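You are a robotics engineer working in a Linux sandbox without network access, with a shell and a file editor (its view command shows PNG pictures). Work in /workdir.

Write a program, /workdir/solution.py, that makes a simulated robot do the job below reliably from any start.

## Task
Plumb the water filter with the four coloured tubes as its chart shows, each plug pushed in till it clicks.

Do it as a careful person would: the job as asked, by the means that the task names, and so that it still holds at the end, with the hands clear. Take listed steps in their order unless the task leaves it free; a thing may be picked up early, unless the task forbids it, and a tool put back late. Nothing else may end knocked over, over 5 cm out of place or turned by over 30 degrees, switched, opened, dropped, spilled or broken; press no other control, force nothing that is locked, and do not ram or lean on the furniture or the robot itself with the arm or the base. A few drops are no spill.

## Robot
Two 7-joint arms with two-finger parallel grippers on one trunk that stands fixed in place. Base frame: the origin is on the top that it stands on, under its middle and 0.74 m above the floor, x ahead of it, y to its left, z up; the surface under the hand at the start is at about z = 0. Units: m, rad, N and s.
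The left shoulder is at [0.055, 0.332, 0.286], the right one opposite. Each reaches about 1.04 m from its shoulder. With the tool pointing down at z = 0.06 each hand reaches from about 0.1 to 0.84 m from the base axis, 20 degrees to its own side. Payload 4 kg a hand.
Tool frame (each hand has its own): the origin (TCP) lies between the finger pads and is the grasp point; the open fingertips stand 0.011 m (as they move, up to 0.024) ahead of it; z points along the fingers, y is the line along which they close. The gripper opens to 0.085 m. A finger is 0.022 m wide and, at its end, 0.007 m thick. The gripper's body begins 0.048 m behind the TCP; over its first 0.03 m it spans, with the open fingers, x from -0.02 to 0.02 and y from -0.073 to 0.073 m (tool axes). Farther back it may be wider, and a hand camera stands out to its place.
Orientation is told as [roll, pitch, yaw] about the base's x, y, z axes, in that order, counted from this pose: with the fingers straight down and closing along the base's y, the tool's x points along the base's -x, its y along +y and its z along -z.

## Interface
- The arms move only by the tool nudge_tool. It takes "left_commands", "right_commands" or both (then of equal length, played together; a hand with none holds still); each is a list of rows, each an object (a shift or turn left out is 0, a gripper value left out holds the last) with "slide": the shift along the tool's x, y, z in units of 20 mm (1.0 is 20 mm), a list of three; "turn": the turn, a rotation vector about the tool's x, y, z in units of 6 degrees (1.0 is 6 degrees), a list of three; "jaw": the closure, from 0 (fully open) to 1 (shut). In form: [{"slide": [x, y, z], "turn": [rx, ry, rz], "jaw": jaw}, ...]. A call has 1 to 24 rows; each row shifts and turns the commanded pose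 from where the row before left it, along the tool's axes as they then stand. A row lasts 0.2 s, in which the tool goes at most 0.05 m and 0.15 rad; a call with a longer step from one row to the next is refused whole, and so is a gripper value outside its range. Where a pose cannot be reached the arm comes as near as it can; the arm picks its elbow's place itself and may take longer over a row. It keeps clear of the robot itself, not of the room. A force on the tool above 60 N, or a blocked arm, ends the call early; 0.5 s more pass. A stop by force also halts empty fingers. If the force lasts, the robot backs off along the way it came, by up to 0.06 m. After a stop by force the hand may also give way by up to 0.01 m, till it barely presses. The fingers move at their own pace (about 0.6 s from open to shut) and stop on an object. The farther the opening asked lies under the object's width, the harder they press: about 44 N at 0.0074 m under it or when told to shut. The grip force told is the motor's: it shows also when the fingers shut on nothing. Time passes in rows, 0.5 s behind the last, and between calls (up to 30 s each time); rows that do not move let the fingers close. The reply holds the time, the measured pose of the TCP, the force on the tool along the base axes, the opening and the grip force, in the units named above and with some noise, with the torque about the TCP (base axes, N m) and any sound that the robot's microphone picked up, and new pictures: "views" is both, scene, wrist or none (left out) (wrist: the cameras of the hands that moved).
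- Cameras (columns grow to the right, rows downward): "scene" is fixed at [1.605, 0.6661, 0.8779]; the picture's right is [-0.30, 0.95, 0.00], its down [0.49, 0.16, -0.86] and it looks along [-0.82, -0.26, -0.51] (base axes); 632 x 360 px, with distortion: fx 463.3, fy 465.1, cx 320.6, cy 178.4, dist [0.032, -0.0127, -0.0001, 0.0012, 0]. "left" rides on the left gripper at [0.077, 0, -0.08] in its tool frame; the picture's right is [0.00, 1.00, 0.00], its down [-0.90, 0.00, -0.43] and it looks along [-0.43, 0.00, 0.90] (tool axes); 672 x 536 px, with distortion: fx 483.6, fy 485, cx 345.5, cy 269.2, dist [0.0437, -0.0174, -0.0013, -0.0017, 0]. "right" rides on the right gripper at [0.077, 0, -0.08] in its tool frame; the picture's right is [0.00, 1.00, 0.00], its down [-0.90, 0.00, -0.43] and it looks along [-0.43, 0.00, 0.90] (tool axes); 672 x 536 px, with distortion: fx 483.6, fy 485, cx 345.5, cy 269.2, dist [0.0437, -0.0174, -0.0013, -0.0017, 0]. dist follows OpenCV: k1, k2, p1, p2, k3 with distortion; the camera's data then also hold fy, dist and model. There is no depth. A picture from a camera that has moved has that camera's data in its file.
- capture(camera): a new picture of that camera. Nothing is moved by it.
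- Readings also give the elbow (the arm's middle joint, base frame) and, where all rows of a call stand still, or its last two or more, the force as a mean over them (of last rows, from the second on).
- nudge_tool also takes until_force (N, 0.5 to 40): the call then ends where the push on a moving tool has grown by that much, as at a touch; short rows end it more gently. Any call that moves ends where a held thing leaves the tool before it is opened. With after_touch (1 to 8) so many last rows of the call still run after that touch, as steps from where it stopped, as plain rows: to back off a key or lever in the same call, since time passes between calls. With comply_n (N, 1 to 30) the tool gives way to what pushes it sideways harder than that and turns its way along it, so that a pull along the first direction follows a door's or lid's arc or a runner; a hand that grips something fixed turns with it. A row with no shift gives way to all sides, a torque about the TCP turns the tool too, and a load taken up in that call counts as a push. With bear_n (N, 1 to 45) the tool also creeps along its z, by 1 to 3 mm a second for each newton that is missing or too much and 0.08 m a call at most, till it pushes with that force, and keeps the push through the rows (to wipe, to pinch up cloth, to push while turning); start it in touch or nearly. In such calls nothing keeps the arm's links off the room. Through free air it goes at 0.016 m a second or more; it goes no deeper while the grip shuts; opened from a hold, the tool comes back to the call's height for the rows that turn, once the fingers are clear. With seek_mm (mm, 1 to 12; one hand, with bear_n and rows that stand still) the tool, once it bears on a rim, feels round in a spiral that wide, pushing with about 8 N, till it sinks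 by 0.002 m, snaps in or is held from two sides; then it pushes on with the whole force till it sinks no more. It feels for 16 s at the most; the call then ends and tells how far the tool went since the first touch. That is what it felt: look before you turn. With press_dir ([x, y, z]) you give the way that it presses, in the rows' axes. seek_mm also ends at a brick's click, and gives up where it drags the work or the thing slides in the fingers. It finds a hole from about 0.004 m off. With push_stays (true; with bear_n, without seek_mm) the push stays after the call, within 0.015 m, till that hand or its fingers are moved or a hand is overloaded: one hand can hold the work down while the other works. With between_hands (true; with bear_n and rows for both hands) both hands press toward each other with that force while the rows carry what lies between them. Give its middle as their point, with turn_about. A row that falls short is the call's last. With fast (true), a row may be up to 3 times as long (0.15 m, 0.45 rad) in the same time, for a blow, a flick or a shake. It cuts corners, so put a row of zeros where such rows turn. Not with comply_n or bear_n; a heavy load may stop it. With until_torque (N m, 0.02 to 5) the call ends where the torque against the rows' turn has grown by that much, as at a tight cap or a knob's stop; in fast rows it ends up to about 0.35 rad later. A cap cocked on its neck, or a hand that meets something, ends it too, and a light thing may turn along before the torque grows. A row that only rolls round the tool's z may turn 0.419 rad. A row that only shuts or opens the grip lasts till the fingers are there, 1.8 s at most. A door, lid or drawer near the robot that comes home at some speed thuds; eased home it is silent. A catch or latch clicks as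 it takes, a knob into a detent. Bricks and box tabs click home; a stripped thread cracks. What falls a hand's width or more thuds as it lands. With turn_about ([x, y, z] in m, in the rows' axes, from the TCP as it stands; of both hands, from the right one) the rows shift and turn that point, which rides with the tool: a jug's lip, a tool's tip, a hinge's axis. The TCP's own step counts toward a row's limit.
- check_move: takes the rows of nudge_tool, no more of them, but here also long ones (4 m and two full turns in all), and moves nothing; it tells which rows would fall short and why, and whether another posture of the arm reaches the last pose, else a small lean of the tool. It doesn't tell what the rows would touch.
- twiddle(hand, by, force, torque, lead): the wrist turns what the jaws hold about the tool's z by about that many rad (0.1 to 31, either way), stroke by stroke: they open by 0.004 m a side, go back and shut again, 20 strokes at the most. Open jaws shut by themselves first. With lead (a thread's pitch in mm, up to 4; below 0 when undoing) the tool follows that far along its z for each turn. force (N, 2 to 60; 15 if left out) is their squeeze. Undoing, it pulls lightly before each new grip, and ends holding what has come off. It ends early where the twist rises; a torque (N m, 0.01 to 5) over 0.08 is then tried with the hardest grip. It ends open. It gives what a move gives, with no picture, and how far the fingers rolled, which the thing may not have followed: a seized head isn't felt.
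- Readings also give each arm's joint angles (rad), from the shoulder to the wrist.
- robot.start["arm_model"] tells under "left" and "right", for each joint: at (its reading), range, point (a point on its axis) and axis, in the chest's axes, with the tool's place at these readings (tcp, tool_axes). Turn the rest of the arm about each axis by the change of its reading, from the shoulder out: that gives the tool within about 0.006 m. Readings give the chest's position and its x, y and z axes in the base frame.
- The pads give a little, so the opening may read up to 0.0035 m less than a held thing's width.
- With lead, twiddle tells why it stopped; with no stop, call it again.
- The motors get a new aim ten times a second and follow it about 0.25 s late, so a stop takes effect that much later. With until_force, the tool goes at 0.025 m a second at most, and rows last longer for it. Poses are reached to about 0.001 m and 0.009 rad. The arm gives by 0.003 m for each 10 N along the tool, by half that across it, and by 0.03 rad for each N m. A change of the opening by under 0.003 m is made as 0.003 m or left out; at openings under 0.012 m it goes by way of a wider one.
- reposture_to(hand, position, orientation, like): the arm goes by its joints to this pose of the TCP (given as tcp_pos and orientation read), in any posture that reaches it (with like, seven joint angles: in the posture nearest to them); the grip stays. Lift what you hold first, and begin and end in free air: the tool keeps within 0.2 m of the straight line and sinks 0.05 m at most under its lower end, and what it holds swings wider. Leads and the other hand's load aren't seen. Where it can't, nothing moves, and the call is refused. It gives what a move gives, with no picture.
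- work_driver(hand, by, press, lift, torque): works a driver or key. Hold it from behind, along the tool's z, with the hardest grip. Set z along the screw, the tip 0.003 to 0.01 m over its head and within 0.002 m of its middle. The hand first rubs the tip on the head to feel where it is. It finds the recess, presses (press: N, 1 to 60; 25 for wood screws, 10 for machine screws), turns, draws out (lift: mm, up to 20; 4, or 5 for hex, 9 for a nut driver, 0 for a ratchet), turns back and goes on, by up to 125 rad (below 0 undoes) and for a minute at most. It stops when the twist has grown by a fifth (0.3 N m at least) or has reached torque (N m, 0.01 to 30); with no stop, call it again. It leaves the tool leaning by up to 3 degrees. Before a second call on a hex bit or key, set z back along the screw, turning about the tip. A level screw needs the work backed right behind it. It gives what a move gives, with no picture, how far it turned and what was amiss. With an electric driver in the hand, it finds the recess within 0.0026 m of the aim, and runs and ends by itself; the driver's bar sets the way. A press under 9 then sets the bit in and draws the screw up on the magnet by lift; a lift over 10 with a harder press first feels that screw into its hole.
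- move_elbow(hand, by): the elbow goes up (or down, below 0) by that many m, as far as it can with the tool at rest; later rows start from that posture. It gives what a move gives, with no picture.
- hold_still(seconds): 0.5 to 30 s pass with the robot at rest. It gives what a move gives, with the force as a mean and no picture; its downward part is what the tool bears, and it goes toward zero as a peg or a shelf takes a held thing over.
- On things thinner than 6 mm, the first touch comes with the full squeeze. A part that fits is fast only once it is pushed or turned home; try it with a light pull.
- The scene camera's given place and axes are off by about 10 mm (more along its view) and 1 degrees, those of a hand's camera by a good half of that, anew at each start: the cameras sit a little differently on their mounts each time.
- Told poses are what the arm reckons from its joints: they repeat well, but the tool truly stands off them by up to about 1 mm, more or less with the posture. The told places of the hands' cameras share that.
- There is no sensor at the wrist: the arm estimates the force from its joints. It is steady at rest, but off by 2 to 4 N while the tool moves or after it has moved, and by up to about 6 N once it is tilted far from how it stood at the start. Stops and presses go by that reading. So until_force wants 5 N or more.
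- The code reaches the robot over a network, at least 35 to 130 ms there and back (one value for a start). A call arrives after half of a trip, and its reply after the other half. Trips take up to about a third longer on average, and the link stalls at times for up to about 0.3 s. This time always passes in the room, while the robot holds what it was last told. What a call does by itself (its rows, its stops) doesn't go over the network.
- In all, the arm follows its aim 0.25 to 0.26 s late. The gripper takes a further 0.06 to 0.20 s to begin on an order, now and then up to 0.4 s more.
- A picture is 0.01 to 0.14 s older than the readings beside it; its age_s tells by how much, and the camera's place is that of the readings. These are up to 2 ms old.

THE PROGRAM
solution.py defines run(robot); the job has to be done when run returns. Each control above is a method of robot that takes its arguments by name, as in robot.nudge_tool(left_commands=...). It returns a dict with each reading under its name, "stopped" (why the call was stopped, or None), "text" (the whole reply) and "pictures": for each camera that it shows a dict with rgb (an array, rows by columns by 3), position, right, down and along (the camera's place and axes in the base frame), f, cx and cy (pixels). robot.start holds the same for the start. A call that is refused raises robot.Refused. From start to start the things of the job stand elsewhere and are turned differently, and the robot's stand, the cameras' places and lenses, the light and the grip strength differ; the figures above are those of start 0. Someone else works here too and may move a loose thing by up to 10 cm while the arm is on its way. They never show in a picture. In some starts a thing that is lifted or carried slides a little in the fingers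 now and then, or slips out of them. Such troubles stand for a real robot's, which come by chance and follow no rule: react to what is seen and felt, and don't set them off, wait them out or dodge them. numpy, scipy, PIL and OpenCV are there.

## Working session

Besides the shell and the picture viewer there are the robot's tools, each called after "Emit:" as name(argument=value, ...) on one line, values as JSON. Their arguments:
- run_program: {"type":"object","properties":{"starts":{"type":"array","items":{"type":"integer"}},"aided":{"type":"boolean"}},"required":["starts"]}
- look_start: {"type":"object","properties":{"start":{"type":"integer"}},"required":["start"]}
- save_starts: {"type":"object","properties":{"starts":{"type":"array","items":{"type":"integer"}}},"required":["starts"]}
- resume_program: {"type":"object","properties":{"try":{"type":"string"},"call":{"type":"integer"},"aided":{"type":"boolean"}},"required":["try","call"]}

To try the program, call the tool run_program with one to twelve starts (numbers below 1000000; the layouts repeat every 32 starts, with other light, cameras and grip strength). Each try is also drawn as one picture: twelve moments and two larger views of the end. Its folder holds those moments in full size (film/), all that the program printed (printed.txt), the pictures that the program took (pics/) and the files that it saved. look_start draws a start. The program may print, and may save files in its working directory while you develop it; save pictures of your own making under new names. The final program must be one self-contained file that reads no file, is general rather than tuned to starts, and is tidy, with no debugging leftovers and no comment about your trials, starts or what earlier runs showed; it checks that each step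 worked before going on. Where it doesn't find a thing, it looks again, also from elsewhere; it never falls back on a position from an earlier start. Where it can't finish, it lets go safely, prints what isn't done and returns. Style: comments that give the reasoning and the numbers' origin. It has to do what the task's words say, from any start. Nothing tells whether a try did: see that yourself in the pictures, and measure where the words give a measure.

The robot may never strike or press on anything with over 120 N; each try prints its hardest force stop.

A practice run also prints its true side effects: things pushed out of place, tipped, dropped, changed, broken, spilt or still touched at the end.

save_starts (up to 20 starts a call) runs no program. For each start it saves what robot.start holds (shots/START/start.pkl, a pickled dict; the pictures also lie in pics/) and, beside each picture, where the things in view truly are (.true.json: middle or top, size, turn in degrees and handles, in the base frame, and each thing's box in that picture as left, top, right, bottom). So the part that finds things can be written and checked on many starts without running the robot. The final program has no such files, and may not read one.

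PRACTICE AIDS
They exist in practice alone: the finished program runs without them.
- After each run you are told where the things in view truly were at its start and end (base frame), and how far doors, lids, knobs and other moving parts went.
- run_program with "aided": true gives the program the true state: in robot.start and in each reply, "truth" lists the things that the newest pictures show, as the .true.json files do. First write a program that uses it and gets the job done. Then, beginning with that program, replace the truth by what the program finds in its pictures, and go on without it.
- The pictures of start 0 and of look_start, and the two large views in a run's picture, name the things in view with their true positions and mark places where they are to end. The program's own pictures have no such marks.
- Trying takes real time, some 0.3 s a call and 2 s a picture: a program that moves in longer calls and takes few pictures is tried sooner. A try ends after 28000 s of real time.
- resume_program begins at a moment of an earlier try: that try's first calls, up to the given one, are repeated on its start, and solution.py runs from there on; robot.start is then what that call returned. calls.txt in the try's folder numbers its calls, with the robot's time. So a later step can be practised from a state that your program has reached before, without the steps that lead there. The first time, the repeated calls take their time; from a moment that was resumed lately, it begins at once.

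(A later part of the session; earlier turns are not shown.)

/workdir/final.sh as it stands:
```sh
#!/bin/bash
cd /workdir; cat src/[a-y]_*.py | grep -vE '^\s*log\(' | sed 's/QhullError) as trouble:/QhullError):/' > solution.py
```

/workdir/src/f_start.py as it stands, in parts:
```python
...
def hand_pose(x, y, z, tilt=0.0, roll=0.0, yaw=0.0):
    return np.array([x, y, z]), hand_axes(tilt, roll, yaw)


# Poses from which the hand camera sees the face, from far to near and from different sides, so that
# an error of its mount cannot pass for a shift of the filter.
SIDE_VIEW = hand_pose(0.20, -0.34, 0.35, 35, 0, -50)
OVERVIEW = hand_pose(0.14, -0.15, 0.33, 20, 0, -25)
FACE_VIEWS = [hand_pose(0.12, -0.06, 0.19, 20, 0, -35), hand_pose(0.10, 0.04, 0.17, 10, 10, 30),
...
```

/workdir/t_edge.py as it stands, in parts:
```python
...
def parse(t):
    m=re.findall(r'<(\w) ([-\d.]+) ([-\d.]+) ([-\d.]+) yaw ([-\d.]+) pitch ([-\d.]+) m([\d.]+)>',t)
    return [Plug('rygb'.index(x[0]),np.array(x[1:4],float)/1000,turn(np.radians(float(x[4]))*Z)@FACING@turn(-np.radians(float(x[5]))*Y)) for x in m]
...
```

```bash
cd /workdir && cat src/h_job.py src/z_try.py; cat build.sh
```

```text
# ---------------------------------------------------------------- the job

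# Overlapping views of the table; they are staggered, so that a tube's height shows whichever way it runs.
SURVEY = [hand_pose(0.12, -0.21, 0.25, -12), hand_pose(0.17, -0.09, 0.25, -12), hand_pose(0.23, -0.05, 0.24, 0, 10),
          hand_pose(0.11, 0.02, 0.25, -12, 12), hand_pose(0.15, 0.13, 0.23, -12, 17)]
# Where those views are moved to when a step has failed, so that what was hidden shows.
ELSEWHERE = np.array([(0, 0, 0), (0.025, -0.03, -0.01), (0, -0.05, 0.02)])
PATIENCE = 6              # rounds on one plug before another tube has its turn
ROUNDS = 8 * 10           # ten for each plug


def slacken(arm):
    """Moves the hand toward the face, where a loop that hangs taut round the fingers drops off."""
    pose = arm.aim[0] - np.clip(arm.aim[0][0] - 0.08, 0.0, 0.05) * X, arm.aim[1]
    if arm.rehearse(arm.joints, [pose]) >= arm.floor:
        arm.slide(pose, 0.005, until_force=7)


def survey(arm, shift):
    views = []
    for position, axes in SURVEY if arm.aim[0][1] < -0.03 else SURVEY[::-1]:
        pose = position + shift, axes
        try:
            # With the upper arm bent back over the shoulder or the wrist flipped, rows would wind up the joints.
            askew = arm.joints[1] < 0 or (views and arm.joints[5] < 0)
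            if not (askew and arm.change_posture(pose)):
                # On the way up a loop may be round the fingers, so they go by feel and open only then.
                arm.move(pose, **({} if views else {"until_force": 12}))
            if arm.width < FULL_OPENING - 0.003:
                arm.open_to(FULL_OPENING)
            views.append(arm.look())
        except Trouble:
            # A view that the arm cannot get to may be done without.
            if not views:
                slacken(arm)
    if len(views) < 3:
        raise Trouble("the table could not be looked at")
    return Scene(views)


def look_closer(arm, scene, plug, grip):
    """The plug as it shows from over a grip on it. The scene takes that view in."""
    view = hover(arm, grip)
    places = plug.middle + np.mgrid[-0.008:0.009:0.002, -0.008:0.009:0.002, 0:1].reshape(3, -1).T
    if not any(found.axes[:, 0] @ plug.axes[:, 0] > 0.8 for found in match_plugs([view], plug.colour, places)):
        raise Trouble("the plug has moved")
    plug = fit_plug([view, *scene.views_of(plug)], plug, np.array([0.003, 0.003, 0.003]), np.array([0.05, 0.1, 0.1]))
    if plug.middle[2] < LYING + 0.002 and abs(plug.axes[2, 0]) < 0.08:
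        # One that lies flat on the table is told best by the near view alone.
        flat = Plug(plug.colour, np.r_[plug.middle[:2], LYING], axes_along(plug.axes[:, 0] * (1, 1, 0)))
        plug = fit_plug([view], flat, np.array([0.002, 0.002, 0.0002]), np.array([0.05, 0.01, 0.1]))
    log("closer", plug)
    if plug.match < 0.75:
        raise Trouble("the plug has moved")
    scene.add(view)
    return plug


class Tube:
    """One of the four tubes: its two sockets, which of them it is plugged into, and how the work on
    it has gone since its last click."""

    def __init__(self, colour, chart):
        self.colour = colour
        self.sockets = [socket for socket, wanted in enumerate(chart) if wanted == colour]
        self.plugged = []
        self.rounds = self.setbacks = 0
        # Plugged in, it hovers over the table as half an ellipse, 0.185 deep.
        ends, angles = SOCKET_Y[self.sockets], np.linspace(0, np.pi, 60)
        self.centre, self.radii = np.array([0, ends.mean()]), np.array([0.185, np.ptp(ends) / 2])
        self.loop = self.centre + self.radii * np.c_[np.sin(angles), np.cos(angles)]

    @property
    def done(self):
        return len(self.plugged) == 2

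    def strain(self, middle, yaw):
        """How far the loose plug is from where it would lie without friction, if the other is in:
        a tube springs back to a U 0.08 wide. The farther out the plug lies, the wider that U gapes,
        and friction does not hold it any narrower."""
        if not self.plugged:
            return 0.0
        socket_y = SOCKET_Y[self.plugged[0]]
        out, width = middle[..., 0], (middle[..., 1] - socket_y) * np.sign(self.centre[1] - socket_y)
        return np.hypot(out - 0.03, width - 0.08) + 0.06 * np.abs(yaw) + 4 * over(0.045 + 0.5 * out, width)

    def crosses(self, other):
        """Whether the chart has the two tubes run over each other."""
        return other is not self and self.sockets[0] < other.sockets[1] and other.sockets[0] < self.sockets[1]

    def weaves(self, plug, socket):
        """Whether a plug would have to be lifted out of this tube's loop to get to a socket."""
        inside = np.linalg.norm((plug.middle[:2] - self.centre) / self.radii) < 1
        return inside and not self.sockets[0] < socket < self.sockets[1]

    def loose_plugs(self, scene):
        """Its loose plugs, from left to right. If none shows, the tube is followed from its plugged
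        end, and its far end is taken for the plug."""
        plugs = []
        for rough in scene.rough_plugs(self.colour, self.plugged)[:4]:
            views = scene.views_of(rough)
            new = all(np.linalg.norm(rough.middle - plug.middle) > 0.015 for plug in plugs)
            if views and new and len(plugs + self.plugged) < 2:
                plug = fit_plug(views, rough, np.array([0.003, 0.003, 0.004]), np.array([0.05, 0.1, 0.15]))
                log("  loose", rough, plug)
                if rough.match + plug.match > 1.6 and plug.middle[2] > 0:
                    plugs.append(plug)
                    scene.add_stem(plug)
        if not plugs and self.plugged:
            ends = scene.trace(plug_at_socket(self.colour, self.plugged[0]))[-1:]
            plugs = [Plug(self.colour, end.middle, end.axes @ FACING) for end in ends]
        return sorted(plugs, key=lambda plug: plug.middle[1])

    def choices(self, scene):
        """The steps that could come next, as (plug, socket, the places that the fingers will have to get at)."""
        plugs = self.loose_plugs(scene)
        if self.plugged:
            free = set(self.sockets) - set(self.plugged)
            return [(plug, socket, [plug.middle[:2]]) for plug in plugs for socket in free]
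        steps = []
        for end, side in ((0, 1), (-1, -1)) if plugs else ():
            plug, socket = plugs[end], self.sockets[end]
            # The other plug must stay on its own side, or the tube would cross itself. It is dragged
            # along to within 0.21 of the socket.
            apart = side * (plugs[-1 - end].middle[1] - SOCKET_Y[socket])
            if apart > 0.03:
                other_end = 0.11, SOCKET_Y[socket] + side * np.clip(apart, 0.08, 0.21)
                steps.append((plug, socket, [plug.middle[:2], other_end]))
        return steps


def next_step(arm, scene, tubes):
    """The tube, plug and socket to do next. A tube that is half done is finished first, as it sprawls
    over the others, and one that has given much trouble waits. Next comes one that is to cross no
    other, before their loops lie in its way. Else the order is taken in which the finished loops
    least hinder the fingers and enclose the fewest loose plugs."""
    done = [tube for tube in tubes if tube.done]
    choices = {tube: steps for tube in tubes if not tube.done and (steps := tube.choices(scene))}
    if not choices:
        raise Trouble("no loose plug shows")

    def hindrance(step, earlier):
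        plug, socket, places = step
        return sum(sum(1 - ramp(np.linalg.norm(tube.loop - place, axis=1).min(), 0.02, 0.045) for place in places)
                   + 1.5 * tube.weaves(plug, socket) for tube in (*done, *earlier))

    def rank(tube, step):
        later = min(sum(min(hindrance(other, (tube, *order[:n])) for other in choices[each])
                        for n, each in enumerate(order))
                    for order in itertools.permutations(set(choices) - {tube}))
        gap = best_grip(arm, scene, plug_grips(step[0]))[1]
        far = abs(step[0].middle[1] - SOCKET_Y[step[1]])
        log("  rank", step[0], step[1], "now %.2f later %.2f gap %.1f" % (hindrance(step, ()), later, 1000 * gap))
        return hindrance(step, ()) + later + 1.5 * (1 - ramp(gap, -0.004, 0.001)) - 0.5 * far

    def urgency(tube):
        return tube.rounds // PATIENCE, not tube.plugged, any(tube.crosses(other) for other in tubes)

    def best_of(candidates):
        pairs = [(tube, step) for tube in candidates for step in choices[tube]]
        tube, step = min(pairs, key=lambda pair: rank(*pair))
        return tube, step[0], step[1]

    first = min(map(urgency, choices))
    tube, plug, socket = best_of(tube for tube in choices if urgency(tube) == first)
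    # A plug that is lifted out of a loose tube which lies on its own would hook that one, so the upper goes first.
    upper = [other for other in choices if other is not tube and not tube.plugged and other.rounds < PATIENCE
             and scene.depth_in(other.colour, plug.middle) > 0.015 and scene.under(plug, other.colour)]
    return best_of(upper) if upper else (tube, plug, socket)


class Step:
    """A loose plug that is to go into a socket, and the finished loops that its tube runs under."""

    def __init__(self, scene, tubes, tube, plug, socket):
        self.scene, self.tube, self.plug, self.socket = scene, tube, plug, socket
        self.tries = tube.rounds % PATIENCE
        self.course = scene.trace(plug)
        self.above = {other: places for other in tubes if other.done and (places := scene.under(plug, other.colour))}
        # A tube that runs under a loop and is then carried over it gets linked with it like a chain. Two that
        # cross anyway have the slack for that; from under any other it is drawn out first, if that will go.
        self.traps = [other for other in self.above if tube.rounds < PATIENCE and not other.crosses(tube)
                      and scene.cuts(other.colour, plug.middle[None], SOCKETS[socket]) > 0]
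        # Then the fingers must pass over the plug and so many places of the tube's course.
        self.skip = max((self.above[other][0] + 4 for other in self.traps), default=0)

    def drawback(self, middles, yaws):
        """What it costs, in metres of way, to lay the plug down at these places and yaws.
        Friction holds it little farther out than where it has been dragged to."""
        holds = max(0.12, self.tube.strain(self.plug.middle, self.plug.yaw) - 0.01)
        cuts = [self.scene.cuts(other.colour, middles, SOCKETS[self.socket]) for other in self.traps]
        return 2 * over(self.tube.strain(middles, yaws), holds) + sum(8 * over(cut, -0.025) for cut in cuts)


def fetch(arm, scene, step):
    """Plugs in a loose plug, or else brings it to where that can be done. Tells whether it clicked."""
    tube = step.tube
    if not step.traps and tube.setbacks < 2 and step.plug.match > 0:
        grip, gap = best_grip(arm, scene, plug_grips(step.plug))
        if grip is not None:
            step.plug = look_closer(arm, scene, step.plug, grip)
            grip, gap = best_grip(arm, scene, plug_grips(step.plug))
        # The cloud is a little fatter than the tubes, so when it takes long a tighter grip is worth a try.
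        if grip is not None and gap > -0.0005 * min(tube.rounds, PATIENCE):
            log("grip", grip.lean, "sink %.1f gap %.1f" % (1000 * grip.sink, 1000 * gap), "woven" * int(any(other.weaves(step.plug, step.socket) for other in step.above)))
            return plug_in(arm, grip, step.socket, any(other.weaves(step.plug, step.socket) for other in step.above))
        log("FREE gap %.1f" % (1000 * gap))
    log(*["TRAP %s %s" % (COLOURS[t.colour], step.above[t]) for t in step.traps])
    tube.setbacks = 0
    free_plug(arm, scene, step)
    return False


def drawn_out(scene, chart):
    """The sockets whose plugs seem to stand out. From this far, colours bleed by up to 2 mm."""
    return {socket for socket, colour in enumerate(chart) for view in scene.views_of(plug_at_socket(colour, socket))[:1]
            if stands_out(view, colour, socket)[1] > 0.002}


def plumb(arm, chart, home):
    """Looks at the table and does the next thing, till all plugs are in. home is the set of sockets
    whose plugs are known to be home and still show there."""
    tubes = [Tube(colour, chart) for colour in range(len(COLOURS))]
    troubles, doubted, inspected = 0, set(), False
    for rounds_left in range(ROUNDS, -1, -1):
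        tube = None
        try:
            scene = survey(arm, ELSEWHERE[troubles % len(ELSEWHERE)])
            # A plug that has clicked may well be hidden under another tube.
            filled = {socket for socket, colour in enumerate(chart)
                      if scene.shows_in(socket, chart if socket in home else [colour], socket in home)} - doubted
            home &= filled
            if len(home) == len(SOCKETS) and not inspected:
                home -= drawn_out(scene, chart)
                inspected = True
            log("=== t", arm.reading["clock"], "filled", filled, "home", home if home != filled else "")
            if len(home) == len(SOCKETS) or not rounds_left:
                return
            for each in tubes:
                each.plugged = sorted(filled.intersection(each.sockets))
            if filled - home:
                socket = min(filled - home, key=lambda s: tubes[chart[s]].rounds)
                # Should it be a loose plug that only lies before the socket, the next round takes it for one.
                tube, doubted = tubes[chart[socket]], {socket}
                clicked = press_home(arm, tube.colour, socket)
                doubted = set()
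            else:
                doubted = set()
                tube, plug, socket = next_step(arm, scene, tubes)
                log("next", plug, socket)
                clicked = fetch(arm, scene, Step(scene, tubes, tube, plug, socket))
            troubles = 0
            tube.rounds += 1
            if clicked:
                home.add(socket)
                tube.rounds = tube.setbacks = 0
        except (Trouble, ValueError, QhullError) as trouble:      # the last two: too few points for a fit or a hull
            log("TROUBLE", repr(trouble))
            troubles += 1
            if tube:
                tube.rounds += 1
                tube.setbacks += 1
            set_down(arm)


def run(robot):
    chart, home = None, set()
    try:
        arm = get_ready(find_filter(robot))
        measure_filter(arm)
        chart = read_chart(arm)
        plumb(arm, chart, home)
    except Trouble as trouble:
        print(f"Stopped, as {trouble}.")
    if chart is None:
        print("Not done: no tube is plugged in.")
    elif len(home) < len(chart):
        missing = [f"{COLOURS[colour]} in socket {n + 1}" for n, colour in enumerate(chart) if n not in home]
        print("Not done (sockets counted from the left):", ", ".join(missing))
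    else:
        print("All eight plugs are home.")


def log(*things):
    def show(t):
        if isinstance(t, Plug):
            return "<%s %.1f %.1f %.1f yaw %.1f pitch %.1f m%.2f>" % (COLOURS[t.colour][0], *(1000 * t.middle), np.degrees(t.yaw), np.degrees(np.arcsin(t.axes[2, 0])), t.match)
        if isinstance(t, np.ndarray):
            return str((t.round(4) if np.abs(t).max() < 0.05 else t.round(2)).tolist())
        return str(t)[:160]
    with open("log.txt", "a") as f:
        f.write(" ".join(show(t) for t in things) + "\n")


def spy():
    import pickle
    note, look, play, reposture = Arm.call, Arm.look, Arm.play, Arm.reposture
    state = {"n": 0, "what": ""}

    def noting(arm, control, **k):
        out = note(arm, control, **k)
        reply = arm.reading
        state["n"] += 1
        p, A = arm.pose
        log("   .", state["n"], "t%.0f" % reply["clock"], state["what"], "p", (1000 * p).round(1).tolist(), "off", (1000 * (p - arm.aim[0])).round(1).tolist(),
            np.degrees(turn_vector(A @ arm.aim[1].T)).round(1).tolist(), "F", arm.force.round(1).tolist(), "w", arm.width, "q", arm.joints.round(2).tolist(), "room %.3f" % arm.room(arm.joints),
            *[l[:90] for l in reply["text"].splitlines() if l.startswith("heard")], ("STOP " + out[:100]) if out else "")
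        return out

    def looking(arm):
        view = look(arm)
        state["n"] += 1
        log("   . %d LOOK" % state["n"])
        pickle.dump(({k: v for k, v in view.picture.items() if k != "rgb"}, arm.frame.numbers, arm.mount, arm.pose, arm.width), open("look%03d.pkl" % state["n"], "wb"))
        return view

    def playing(arm, rows, **o):
        state["what"] = "rows%d%s" % (len(rows), ",".join(o))
        return play(arm, rows, **o)

    def reposturing(arm, *a):
        state["what"] = "repost"
        return reposture(arm, *a)
    Arm.call, Arm.look, Arm.play, Arm.reposture = noting, looking, playing, reposturing


real_run = run


def run(robot):
    import traceback
    spy()
    try:
        real_run(robot)
    except Exception as e:
        open("log.txt", "a").write(traceback.format_exc())
        print("CRASH", repr(e)[:100])
#!/bin/bash
cd /workdir; cat src/[a-y]_*.py ${1:+src/$1} > solution.py
```

```bash
cd /workdir && sed -i 's/\btrials\b/guesses/g' src/b_locate.py src/d_plugs.py && python - <<'E'
import re
p='src/f_start.py'; s=open(p).read()
old='''# Poses from which the hand camera sees the face, from far to near and from different sides, so that
# an error of its mount cannot pass for a shift of the filter.
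SIDE_VIEW = hand_pose(0.20, -0.34, 0.35, 35, 0, -50)
OVERVIEW'''
new='''# From here the idle hand sees the whole filter while it keeps well away from it and from the other hand.
SIDE_VIEW = hand_pose(0.20, -0.34, 0.35, 35, 0, -50)
# Poses from which the hand camera sees the face, from far to near and from different sides, so that
# an error of its mount cannot pass for a shift of the filter.
OVERVIEW'''
assert old in s
open(p,'w').write(s.replace(old,new))
p='src/h_job.py'; s=open(p).read()
old='''print(f"Stopped, as {trouble}.")'''
new='''print("Gave up:", trouble)'''
assert old in s
open(p,'w').write(s.replace(old,new))
E
./final.sh && python -m pyflakes solution.py; awk 'length>120{print FILENAME": "FNR": "length}' solution.py; wc -l solution.py; grep -n -iE 'trial|\bstart [0-9]|\brun [0-9]|debug|log\(' solution.py; python -c "import ast;ast.parse(open('solution.py').read())"; cp solution.py final_044.py
```

```text
1690 solution.py
128:    return np.log(cv2.GaussianBlur(rgb.astype(np.float32), (0, 0), blur) + 10)
224:    shade = np.log(cv2.GaussianBlur(view.rgb.astype(np.float32).mean(axis=2), (0, 0), 0.6) + 2)
python3.13: No module named pyflakes
```

```bash
cd /workdir && python - <<'E'
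import ast,re,collections
s=open('solution.py').read()
t=ast.parse(s)
names=collections.Counter(re.findall(r'[A-Za-z_]\w*',s))
defs=[]
for n in ast.walk(t):
    if isinstance(n,(ast.FunctionDef,ast.ClassDef)): defs.append(n.name)
    if isinstance(n,ast.Name) and isinstance(n.ctx,ast.Store): defs.append(n.id)
    if isinstance(n,ast.Attribute) and isinstance(n.ctx,ast.Store): defs.append(n.attr)
    if isinstance(n,ast.alias): defs.append(n.asname or n.name)
print([d for d in set(defs) if names[d]<2])
# per function unused locals
for f in ast.walk(t):
    if isinstance(f,ast.FunctionDef):
        st={n.id for n in ast.walk(f) if isinstance(n,ast.Name) and isinstance(n.ctx,ast.Store)}|{a.arg for a in f.args.args}
        ld={n.id for n in ast.walk(f) if isinstance(n,ast.Name) and isinstance(n.ctx,ast.Load)}
        u=st-ld-{'_','self'}
        if u: print(f.name,u)
E
```

```text
[]
```

Emit:
run_program(starts=[236,237,238,239,240,241,242,243,244,245,246,247])

```text
start 236: the program ran to its end; ended at 662 s after 392 calls; force stops 0; side effects: none; picture: runs/044_start236/film.png
truly, at the start (base frame, m): red tube middle [0.431, -0.695, 0.004]; red tube plug middle [0.448, -0.577, 0.008], turned -27.0 degrees; red tube plug middle [0.519, -0.614, 0.008], turned -27.0 degrees; yellow tube middle [0.193, -0.512, 0.004]; yellow tube plug middle [0.254, -0.409, 0.008], turned -50.0 degrees; yellow tube plug middle [0.305, -0.47, 0.008], turned -50.0 degrees; green tube middle [0.5, -0.779, 0.004]; green tube plug middle [0.561, -0.676, 0.008], turned -50.0 degrees; green tube plug middle [0.612, -0.737, 0.008], turned -50.0 degrees; blue tube middle [0.338, -0.548, 0.004]; blue tube plug middle [0.368, -0.433, 0.008], turned -35.0 degrees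; blue tube plug middle [0.434, -0.478, 0.008], turned -35.0 degrees
truly, at the end (base frame, m): red tube middle [0.343, -0.479, 0.022]; red tube plug middle [0.35, -0.339, 0.04], turned -45.0 degrees; red tube plug middle [0.483, -0.473, 0.04], turned -45.0 degrees; yellow tube middle [0.384, -0.524, 0.023]; yellow tube plug middle [0.399, -0.388, 0.04], turned -45.0 degrees; yellow tube plug middle [0.52, -0.509, 0.04], turned -45.0 degrees; green tube middle [0.427, -0.566, 0.026]; green tube plug middle [0.435, -0.425, 0.04], turned -45.0 degrees; green tube plug middle [0.568, -0.558, 0.04], turned -45.0 degrees; blue tube middle [0.552, -0.699, 0.023]; blue tube plug middle [0.605, -0.595, 0.04], turned -45.0 degrees; blue tube plug middle [0.654, -0.643, 0.04], turned -45.0 degrees
All eight plugs are home.

start 237: the program ran to its end; ended at 782 s after 465 calls; force stops 0; side effects: none; picture: runs/044_start237/film.png
truly, at the start (base frame, m): red tube middle [0.683, 0.365, 0.004]; red tube plug middle [0.588, 0.438, 0.008], turned 33.0 degrees; red tube plug middle [0.655, 0.481, 0.008], turned 33.0 degrees; yellow tube middle [0.607, 0.202, 0.006]; yellow tube plug middle [0.519, 0.277, 0.008], turned 30.0 degrees; yellow tube plug middle [0.565, 0.312, 0.008], turned 39.0 degrees; green tube middle [0.76, 0.466, 0.004]; green tube plug middle [0.671, 0.546, 0.008], turned 29.0 degrees; green tube plug middle [0.741, 0.584, 0.008], turned 29.0 degrees; blue tube middle [0.521, 0.267, 0.004]; blue tube plug middle [0.437, 0.352, 0.008], turned 25.0 degrees; blue tube plug middle [0.51, 0.386, 0.008], turned 25.0 degrees
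truly, at the end (base frame, m): red tube middle [0.515, 0.307, 0.022]; red tube plug middle [0.375, 0.315, 0.04], turned 46.0 degrees; red tube plug middle [0.508, 0.448, 0.04], turned 44.0 degrees; yellow tube middle [0.559, 0.349, 0.024]; yellow tube plug middle [0.423, 0.363, 0.04], turned 45.0 degrees; yellow tube plug middle [0.545, 0.485, 0.04], turned 45.0 degrees; green tube middle [0.6, 0.391, 0.026]; green tube plug middle [0.46, 0.4, 0.04], turned 45.0 degrees; green tube plug middle [0.593, 0.533, 0.04], turned 45.0 degrees; blue tube middle [0.732, 0.516, 0.023]; blue tube plug middle [0.629, 0.569, 0.04], turned 44.0 degrees; blue tube plug middle [0.678, 0.618, 0.04], turned 44.0 degrees
All eight plugs are home.

start 238: the program ran to its end; ended at 715 s after 423 calls; force stops 0; side effects: none; picture: runs/044_start238/film.png
truly, at the start (base frame, m): red tube middle [0.495, -0.635, 0.004]; red tube plug middle [0.534, -0.522, 0.008], turned -39.0 degrees; red tube plug middle [0.597, -0.572, 0.008], turned -39.0 degrees; yellow tube middle [0.269, -0.578, 0.004]; yellow tube plug middle [0.317, -0.47, 0.008], turned -44.0 degrees; yellow tube plug middle [0.376, -0.524, 0.008], turned -44.0 degrees; green tube middle [0.543, -0.749, 0.004]; green tube plug middle [0.59, -0.639, 0.008], turned -43.0 degrees; green tube plug middle [0.649, -0.693, 0.008], turned -43.0 degrees; blue tube middle [0.336, -0.487, 0.004]; blue tube plug middle [0.393, -0.382, 0.008], turned -48.0 degrees; blue tube plug middle [0.446, -0.442, 0.008], turned -49.0 degrees
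truly, at the end (base frame, m): red tube middle [0.378, -0.443, 0.022]; red tube plug middle [0.385, -0.304, 0.04], turned -45.0 degrees; red tube plug middle [0.518, -0.437, 0.04], turned -45.0 degrees; yellow tube middle [0.43, -0.479, 0.036]; yellow tube plug middle [0.555, -0.474, 0.04], turned -46.0 degrees; yellow tube plug middle [0.434, -0.353, 0.04], turned -44.0 degrees; green tube middle [0.46, -0.527, 0.026]; green tube plug middle [0.47, -0.389, 0.04], turned -45.0 degrees; green tube plug middle [0.603, -0.522, 0.04], turned -45.0 degrees; blue tube middle [0.587, -0.662, 0.023]; blue tube plug middle [0.64, -0.559, 0.04], turned -45.0 degrees; blue tube plug middle [0.689, -0.608, 0.04], turned -45.0 degrees
All eight plugs are home.

start 239: the program ran to its end; ended at 664 s after 383 calls; force stops 0; side effects: none; picture: runs/044_start239/film.png
truly, at the start (base frame, m): red tube middle [0.74, 0.403, 0.004]; red tube plug middle [0.621, 0.418, 0.008], turned 63.0 degrees; red tube plug middle [0.657, 0.49, 0.008], turned 63.0 degrees; yellow tube middle [0.623, 0.195, 0.005]; yellow tube plug middle [0.512, 0.244, 0.008], turned 47.0 degrees; yellow tube plug middle [0.57, 0.3, 0.008], turned 47.0 degrees; green tube middle [0.815, 0.366, 0.005]; green tube plug middle [0.698, 0.397, 0.008], turned 54.0 degrees; green tube plug middle [0.758, 0.477, 0.008], turned 45.0 degrees; blue tube middle [0.572, 0.262, 0.004]; blue tube plug middle [0.478, 0.337, 0.008], turned 32.0 degrees; blue tube plug middle [0.547, 0.379, 0.008], turned 32.0 degrees
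truly, at the end (base frame, m): red tube middle [0.515, 0.307, 0.022]; red tube plug middle [0.375, 0.314, 0.04], turned 46.0 degrees; red tube plug middle [0.508, 0.448, 0.04], turned 44.0 degrees; yellow tube middle [0.559, 0.348, 0.028]; yellow tube plug middle [0.423, 0.363, 0.04], turned 45.0 degrees; yellow tube plug middle [0.545, 0.485, 0.04], turned 45.0 degrees; green tube middle [0.6, 0.391, 0.025]; green tube plug middle [0.46, 0.4, 0.04], turned 46.0 degrees; green tube plug middle [0.593, 0.533, 0.04], turned 44.0 degrees; blue tube middle [0.733, 0.516, 0.023]; blue tube plug middle [0.63, 0.569, 0.04], turned 44.0 degrees; blue tube plug middle [0.678, 0.618, 0.04], turned 44.0 degrees
All eight plugs are home.

start 240: the program ran to its end; ended at 643 s after 392 calls; force stops 0; side effects: none; picture: runs/044_start240/film.png
truly, at the start (base frame, m): red tube middle [0.467, -0.626, 0.004]; red tube plug middle [0.497, -0.511, 0.008], turned -34.0 degrees; red tube plug middle [0.563, -0.555, 0.008], turned -34.0 degrees; yellow tube middle [0.315, -0.432, 0.004]; yellow tube plug middle [0.323, -0.313, 0.008], turned -23.0 degrees; yellow tube plug middle [0.396, -0.345, 0.008], turned -23.0 degrees; green tube middle [0.402, -0.748, 0.003]; green tube plug middle [0.439, -0.634, 0.008], turned -38.0 degrees; green tube plug middle [0.504, -0.684, 0.008], turned -38.0 degrees; blue tube middle [0.343, -0.571, 0.004]; blue tube plug middle [0.381, -0.458, 0.008], turned -38.0 degrees; blue tube plug middle [0.444, -0.507, 0.008], turned -38.0 degrees
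truly, at the end (base frame, m): red tube middle [0.378, -0.444, 0.022]; red tube plug middle [0.385, -0.304, 0.04], turned -44.0 degrees; red tube plug middle [0.519, -0.437, 0.04], turned -45.0 degrees; yellow tube middle [0.419, -0.489, 0.026]; yellow tube plug middle [0.434, -0.353, 0.04], turned -45.0 degrees; yellow tube plug middle [0.555, -0.474, 0.04], turned -45.0 degrees; green tube middle [0.463, -0.529, 0.024]; green tube plug middle [0.471, -0.389, 0.04], turned -45.0 degrees; green tube plug middle [0.603, -0.522, 0.04], turned -45.0 degrees; blue tube middle [0.587, -0.663, 0.023]; blue tube plug middle [0.64, -0.559, 0.04], turned -45.0 degrees; blue tube plug middle [0.689, -0.608, 0.04], turned -45.0 degrees; chrome dome cover middle [0.776, -0.79, 0.016], turned -45.0 degrees; new cartridge middle [0.725, -0.868, 0.039], turned -45.0 degrees; worn cartridge middle [0.853, -0.755, 0.039], turned -45.0 degrees; brass ring nut middle [0.733, -0.967, 0.008], turned -45.0 degrees
All eight plugs are home.

start 241: the program ran to its end; ended at 762 s after 464 calls; force stops 0; side effects: none; picture: runs/044_start241/film.png
truly, at the start (base frame, m): red tube middle [0.705, 0.375, 0.007]; red tube plug middle [0.704, 0.492, 0.008], turned -16.0 degrees; red tube plug middle [0.726, 0.477, 0.008], turned 11.0 degrees; yellow tube middle [0.58, 0.154, 0.004]; yellow tube plug middle [0.478, 0.215, 0.008], turned 40.0 degrees; yellow tube plug middle [0.539, 0.266, 0.008], turned 40.0 degrees; green tube middle [0.782, 0.452, 0.004]; green tube plug middle [0.715, 0.552, 0.008], turned 17.0 degrees; green tube plug middle [0.792, 0.57, 0.008], turned 13.0 degrees; blue tube middle [0.665, 0.378, 0.004]; blue tube plug middle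 [0.552, 0.413, 0.008], turned 52.0 degrees; blue tube plug middle [0.598, 0.48, 0.008], turned 52.0 degrees
truly, at the end (base frame, m): red tube middle [0.512, 0.317, 0.034]; red tube plug middle [0.375, 0.315, 0.04], turned -134.0 degrees; red tube plug middle [0.508, 0.448, 0.04], turned -136.0 degrees; yellow tube middle [0.559, 0.349, 0.022]; yellow tube plug middle [0.423, 0.363, 0.04], turned 46.0 degrees; yellow tube plug middle [0.545, 0.485, 0.04], turned 44.0 degrees; green tube middle [0.6, 0.391, 0.025]; green tube plug middle [0.46, 0.4, 0.04], turned 45.0 degrees; green tube plug middle [0.593, 0.533, 0.04], turned 45.0 degrees; blue tube middle [0.733, 0.516, 0.023]; blue tube plug middle [0.63, 0.57, 0.04], turned 45.0 degrees; blue tube plug middle [0.678, 0.618, 0.04], turned 45.0 degrees
All eight plugs are home.

start 242: the program ran to its end; ended at 628 s after 380 calls; force stops 0; side effects: none; picture: runs/044_start242/film.png
truly, at the start (base frame, m): red tube middle [0.672, 0.414, 0.004]; red tube plug middle [0.557, 0.447, 0.008], turned 54.0 degrees; red tube plug middle [0.604, 0.512, 0.008], turned 54.0 degrees; yellow tube middle [0.516, 0.145, 0.004]; yellow tube plug middle [0.429, 0.228, 0.008], turned 27.0 degrees; yellow tube plug middle [0.501, 0.264, 0.008], turned 27.0 degrees; green tube middle [0.786, 0.471, 0.004]; green tube plug middle [0.708, 0.562, 0.008], turned 21.0 degrees; green tube plug middle [0.782, 0.591, 0.008], turned 21.0 degrees; blue tube middle [0.702, 0.346, 0.006]; blue tube plug middle [0.592, 0.39, 0.008], turned 48.0 degrees; blue tube plug middle [0.642, 0.45, 0.008], turned 49.0 degrees
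truly, at the end (base frame, m): red tube middle [0.517, 0.31, 0.023]; red tube plug middle [0.375, 0.315, 0.04], turned 46.0 degrees; red tube plug middle [0.508, 0.448, 0.04], turned 44.0 degrees; yellow tube middle [0.559, 0.348, 0.027]; yellow tube plug middle [0.423, 0.363, 0.04], turned 45.0 degrees; yellow tube plug middle [0.545, 0.485, 0.04], turned 45.0 degrees; green tube middle [0.6, 0.392, 0.024]; green tube plug middle [0.46, 0.4, 0.04], turned 46.0 degrees; green tube plug middle [0.593, 0.533, 0.04], turned 44.0 degrees; blue tube middle [0.733, 0.516, 0.023]; blue tube plug middle [0.63, 0.57, 0.04], turned 45.0 degrees; blue tube plug middle [0.678, 0.618, 0.04], turned 45.0 degrees; chrome dome cover middle [0.86, 0.705, 0.016], turned 45.0 degrees; new cartridge middle [0.939, 0.655, 0.039], turned 45.0 degrees; worn cartridge middle [0.826, 0.782, 0.039], turned 45.0 degrees; brass ring nut middle [1.037, 0.663, 0.008], turned 45.0 degrees
All eight plugs are home.

start 243: the program ran to its end; ended at 696 s after 414 calls; force stops 0; side effects: none; picture: runs/044_start243/film.png
truly, at the start (base frame, m): red tube middle [0.716, 0.377, 0.004]; red tube plug middle [0.606, 0.423, 0.008], turned 47.0 degrees; red tube plug middle [0.66, 0.483, 0.008], turned 48.0 degrees; yellow tube middle [0.498, 0.183, 0.004]; yellow tube plug middle [0.387, 0.228, 0.008], turned 48.0 degrees; yellow tube plug middle [0.44, 0.288, 0.008], turned 48.0 degrees; green tube middle [0.732, 0.396, 0.006]; green tube plug middle [0.63, 0.464, 0.008], turned 37.0 degrees; green tube plug middle [0.698, 0.508, 0.008], turned 38.0 degrees; blue tube middle [0.628, 0.299, 0.004]; blue tube plug middle [0.515, 0.339, 0.008], turned 51.0 degrees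; blue tube plug middle [0.566, 0.401, 0.008], turned 51.0 degrees
truly, at the end (base frame, m): red tube middle [0.515, 0.308, 0.022]; red tube plug middle [0.374, 0.314, 0.04], turned 45.0 degrees; red tube plug middle [0.508, 0.448, 0.04], turned 44.0 degrees; yellow tube middle [0.558, 0.348, 0.024]; yellow tube plug middle [0.423, 0.363, 0.04], turned 45.0 degrees; yellow tube plug middle [0.545, 0.485, 0.04], turned 44.0 degrees; green tube middle [0.6, 0.391, 0.027]; green tube plug middle [0.46, 0.4, 0.04], turned 45.0 degrees; green tube plug middle [0.593, 0.533, 0.04], turned 45.0 degrees; blue tube middle [0.733, 0.516, 0.023]; blue tube plug middle [0.629, 0.569, 0.04], turned 44.0 degrees; blue tube plug middle [0.678, 0.618, 0.04], turned 45.0 degrees
All eight plugs are home.

start 244: the program ran to its end; ended at 574 s after 346 calls; force stops 0; side effects: none; picture: runs/044_start244/film.png
truly, at the start (base frame, m): red tube middle [0.649, 0.388, 0.004]; red tube plug middle [0.572, 0.48, 0.008], turned 20.0 degrees; red tube plug middle [0.647, 0.508, 0.008], turned 20.0 degrees; yellow tube middle [0.482, 0.206, 0.004]; yellow tube plug middle [0.39, 0.283, 0.008], turned 30.0 degrees; yellow tube plug middle [0.459, 0.323, 0.008], turned 30.0 degrees; green tube middle [0.827, 0.505, 0.004]; green tube plug middle [0.711, 0.535, 0.008], turned 56.0 degrees; green tube plug middle [0.755, 0.602, 0.008], turned 56.0 degrees; blue tube middle [0.574, 0.286, 0.004]; blue tube plug middle [0.495, 0.376, 0.008], turned 22.0 degrees; blue tube plug middle [0.57, 0.405, 0.008], turned 22.0 degrees
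truly, at the end (base frame, m): red tube middle [0.515, 0.308, 0.021]; red tube plug middle [0.375, 0.314, 0.04], turned 45.0 degrees; red tube plug middle [0.508, 0.448, 0.04], turned 45.0 degrees; yellow tube middle [0.56, 0.349, 0.026]; yellow tube plug middle [0.423, 0.363, 0.04], turned 46.0 degrees; yellow tube plug middle [0.545, 0.485, 0.04], turned 45.0 degrees; green tube middle [0.6, 0.392, 0.024]; green tube plug middle [0.46, 0.4, 0.04], turned 45.0 degrees; green tube plug middle [0.593, 0.533, 0.04], turned 45.0 degrees; blue tube middle [0.733, 0.516, 0.023]; blue tube plug middle [0.63, 0.569, 0.04], turned 44.0 degrees; blue tube plug middle [0.679, 0.618, 0.04], turned 44.0 degrees
All eight plugs are home.

start 245: the program ran to its end; ended at 728 s after 433 calls; force stops 0; side effects: none; picture: runs/044_start245/film.png
truly, at the start (base frame, m): red tube middle [0.418, -0.683, 0.004]; red tube plug middle [0.456, -0.57, 0.008], turned -38.0 degrees; red tube plug middle [0.519, -0.62, 0.008], turned -38.0 degrees; yellow tube middle [0.24, -0.578, 0.006]; yellow tube plug middle [0.3, -0.477, 0.008], turned -50.0 degrees; yellow tube plug middle [0.345, -0.526, 0.008], turned -43.0 degrees; green tube middle [0.524, -0.813, 0.004]; green tube plug middle [0.517, -0.693, 0.008], turned -16.0 degrees; green tube plug middle [0.594, -0.716, 0.008], turned -16.0 degrees; blue tube middle [0.322, -0.56, 0.006]; blue tube plug middle [0.361, -0.438, 0.008], turned -50.0 degrees; blue tube plug middle [0.41, -0.501, 0.008], turned -51.0 degrees
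truly, at the end (base frame, m): red tube middle [0.343, -0.479, 0.022]; red tube plug middle [0.35, -0.339, 0.04], turned -45.0 degrees; red tube plug middle [0.483, -0.473, 0.04], turned -45.0 degrees; yellow tube middle [0.384, -0.524, 0.023]; yellow tube plug middle [0.398, -0.388, 0.04], turned -45.0 degrees; yellow tube plug middle [0.52, -0.509, 0.04], turned -45.0 degrees; green tube middle [0.427, -0.565, 0.026]; green tube plug middle [0.435, -0.425, 0.04], turned -45.0 degrees; green tube plug middle [0.568, -0.558, 0.04], turned -45.0 degrees; blue tube middle [0.574, -0.713, 0.028]; blue tube plug middle [0.605, -0.594, 0.04], turned -46.0 degrees; blue tube plug middle [0.654, -0.643, 0.04], turned -45.0 degrees
All eight plugs are home.

start 246: the program ran to its end; ended at 595 s after 355 calls; force stops 0; side effects: none; picture: runs/044_start246/film.png
truly, at the start (base frame, m): red tube middle [0.44, -0.665, 0.006]; red tube plug middle [0.473, -0.547, 0.008], turned -35.0 degrees; red tube plug middle [0.551, -0.61, 0.008], turned -45.0 degrees; yellow tube middle [0.275, -0.418, 0.004]; yellow tube plug middle [0.331, -0.312, 0.008], turned -47.0 degrees; yellow tube plug middle [0.385, -0.371, 0.008], turned -47.0 degrees; green tube middle [0.504, -0.641, 0.004]; green tube plug middle [0.608, -0.581, 0.008], turned -80.0 degrees; green tube plug middle [0.623, -0.659, 0.008], turned -79.0 degrees; blue tube middle [0.342, -0.563, 0.004]; blue tube plug middle [0.397, -0.457, 0.008], turned -47.0 degrees; blue tube plug middle [0.452, -0.515, 0.008], turned -47.0 degrees
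truly, at the end (base frame, m): red tube middle [0.377, -0.444, 0.026]; red tube plug middle [0.385, -0.304, 0.04], turned -45.0 degrees; red tube plug middle [0.518, -0.437, 0.04], turned -45.0 degrees; yellow tube middle [0.42, -0.488, 0.022]; yellow tube plug middle [0.434, -0.353, 0.04], turned -45.0 degrees; yellow tube plug middle [0.555, -0.474, 0.04], turned -45.0 degrees; green tube middle [0.462, -0.529, 0.027]; green tube plug middle [0.471, -0.389, 0.04], turned -45.0 degrees; green tube plug middle [0.603, -0.522, 0.04], turned -45.0 degrees; blue tube middle [0.587, -0.662, 0.023]; blue tube plug middle [0.64, -0.559, 0.04], turned -45.0 degrees; blue tube plug middle [0.689, -0.608, 0.04], turned -45.0 degrees
All eight plugs are home.

start 247: the program ran to its end; ended at 678 s after 415 calls; force stops 0; side effects: none; picture: runs/044_start247/film.png
truly, at the start (base frame, m): red tube middle [0.721, 0.38, 0.006]; red tube plug middle [0.609, 0.416, 0.008], turned 52.0 degrees; red tube plug middle [0.649, 0.474, 0.008], turned 57.0 degrees; yellow tube middle [0.472, 0.195, 0.004]; yellow tube plug middle [0.392, 0.284, 0.008], turned 22.0 degrees; yellow tube plug middle [0.466, 0.314, 0.008], turned 22.0 degrees; green tube middle [0.766, 0.436, 0.006]; green tube plug middle [0.718, 0.551, 0.008], turned 7.0 degrees; green tube plug middle [0.802, 0.548, 0.008], turned 3.0 degrees; blue tube middle [0.677, 0.344, 0.006]; blue tube plug middle [0.57, 0.401, 0.008], turned 44.0 degrees; blue tube plug middle [0.631, 0.452, 0.008], turned 43.0 degrees
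truly, at the end (base frame, m): red tube middle [0.517, 0.311, 0.021]; red tube plug middle [0.375, 0.315, 0.04], turned 46.0 degrees; red tube plug middle [0.508, 0.448, 0.04], turned 44.0 degrees; yellow tube middle [0.559, 0.348, 0.027]; yellow tube plug middle [0.423, 0.363, 0.04], turned 46.0 degrees; yellow tube plug middle [0.545, 0.485, 0.04], turned 44.0 degrees; green tube middle [0.597, 0.389, 0.025]; green tube plug middle [0.46, 0.4, 0.04], turned 45.0 degrees; green tube plug middle [0.593, 0.533, 0.04], turned 45.0 degrees; blue tube middle [0.733, 0.516, 0.023]; blue tube plug middle [0.629, 0.569, 0.04], turned 44.0 degrees; blue tube plug middle [0.678, 0.618, 0.04], turned 45.0 degrees; chrome dome cover middle [0.86, 0.705, 0.016], turned 45.0 degrees; new cartridge middle [0.939, 0.655, 0.039], turned 45.0 degrees; worn cartridge middle [0.826, 0.782, 0.039], turned 45.0 degrees; brass ring nut middle [1.037, 0.663, 0.008], turned 45.0 degrees
All eight plugs are home.
```

```bash
cd /workdir; ls runs/044_start236; head -c 1500 runs/044_start236/calls.txt; echo; for d in runs/044_*; do echo $d $(grep -ciE 'thud' $d/calls.txt) $(grep -ciE 'snap' $d/calls.txt) $(grep -ciE 'left the tool' $d/calls.txt) $(grep -ciE 'refus' $d/calls.txt); done
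```

```text
calls.txt
film
film.png
pics
printed.txt
solution.py
1 0.1 s capture
2 5.0 s reposture_to
3 7.5 s reposture_to
4 8.4 s reposture_to
5 10.3 s reposture_to
6 12.4 s reposture_to
7 14.6 s reposture_to
8 16.8 s reposture_to
9 19.2 s reposture_to
10 21.7 s reposture_to
11 21.8 s capture
12 23.7 s nudge_tool
13 23.8 s capture
14 26.7 s nudge_tool
15 26.8 s capture
16 28.7 s nudge_tool
17 28.8 s capture
18 30.6 s nudge_tool
19 30.7 s capture
20 32.4 s nudge_tool
21 32.5 s capture
22 34.4 s reposture_to
23 35.8 s reposture_to
24 39.0 s nudge_tool
25 39.1 s capture
26 41.1 s reposture_to
27 43.0 s reposture_to
28 45.0 s reposture_to
29 45.1 s capture
30 46.5 s reposture_to
31 48.4 s reposture_to
32 48.5 s capture
33 50.8 s reposture_to
34 52.4 s reposture_to
35 54.2 s reposture_to
36 55.9 s reposture_to
37 57.5 s reposture_to
38 58.9 s reposture_to
39 60.1 s nudge_tool
40 60.2 s capture
41 61.8 s reposture_to
42 64.2 s nudge_tool
43 64.2 s capture
44 66.6 s reposture_to
45 68.0 s nudge_tool
46 68.1 s capture
47 76.0 s nudge_tool
48 78.4 s nudge_tool
49 78.5 s capture
50 80.0 s nudge_tool
51 83.4 s nudge_tool
52 84.4 s nudge_tool
53 87.8 s nudge_tool
54 98.9 s nudge_tool
55 101.1 s nudge_tool
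56 101.3 s capture
57 102.5 s nudge_tool
58 104.9 s nudge_tool
59 105.9 s nudge_tool
60 106.9 s nudge_tool
61 107.9 s nudge_tool
62 108.9 s nudge_tool
63 109.9 s nudge_tool
64 110.9 s nudge_tool
65 112.1 s nudge_tool
66 113.1 s nudge_tool
67 114.3 s nudge_tool
68 122.5 s nudge_tool
69 123.3 s nudge_tool
70 124.5 s nudge_tool
71 124.6 s capture
72 12
runs/044_start236 0 0 0 0
runs/044_start237 0 0 0 0
runs/044_start238 0 0 0 0
runs/044_start239 0 0 0 0
runs/044_start240 0 0 0 0
runs/044_start241 0 0 0 0
runs/044_start242 0 0 0 0
runs/044_start243 0 0 0 0
runs/044_start244 0 0 0 0
runs/044_start245 0 0 0 0
runs/044_start246 0 0 0 0
runs/044_start247 0 0 0 0
```

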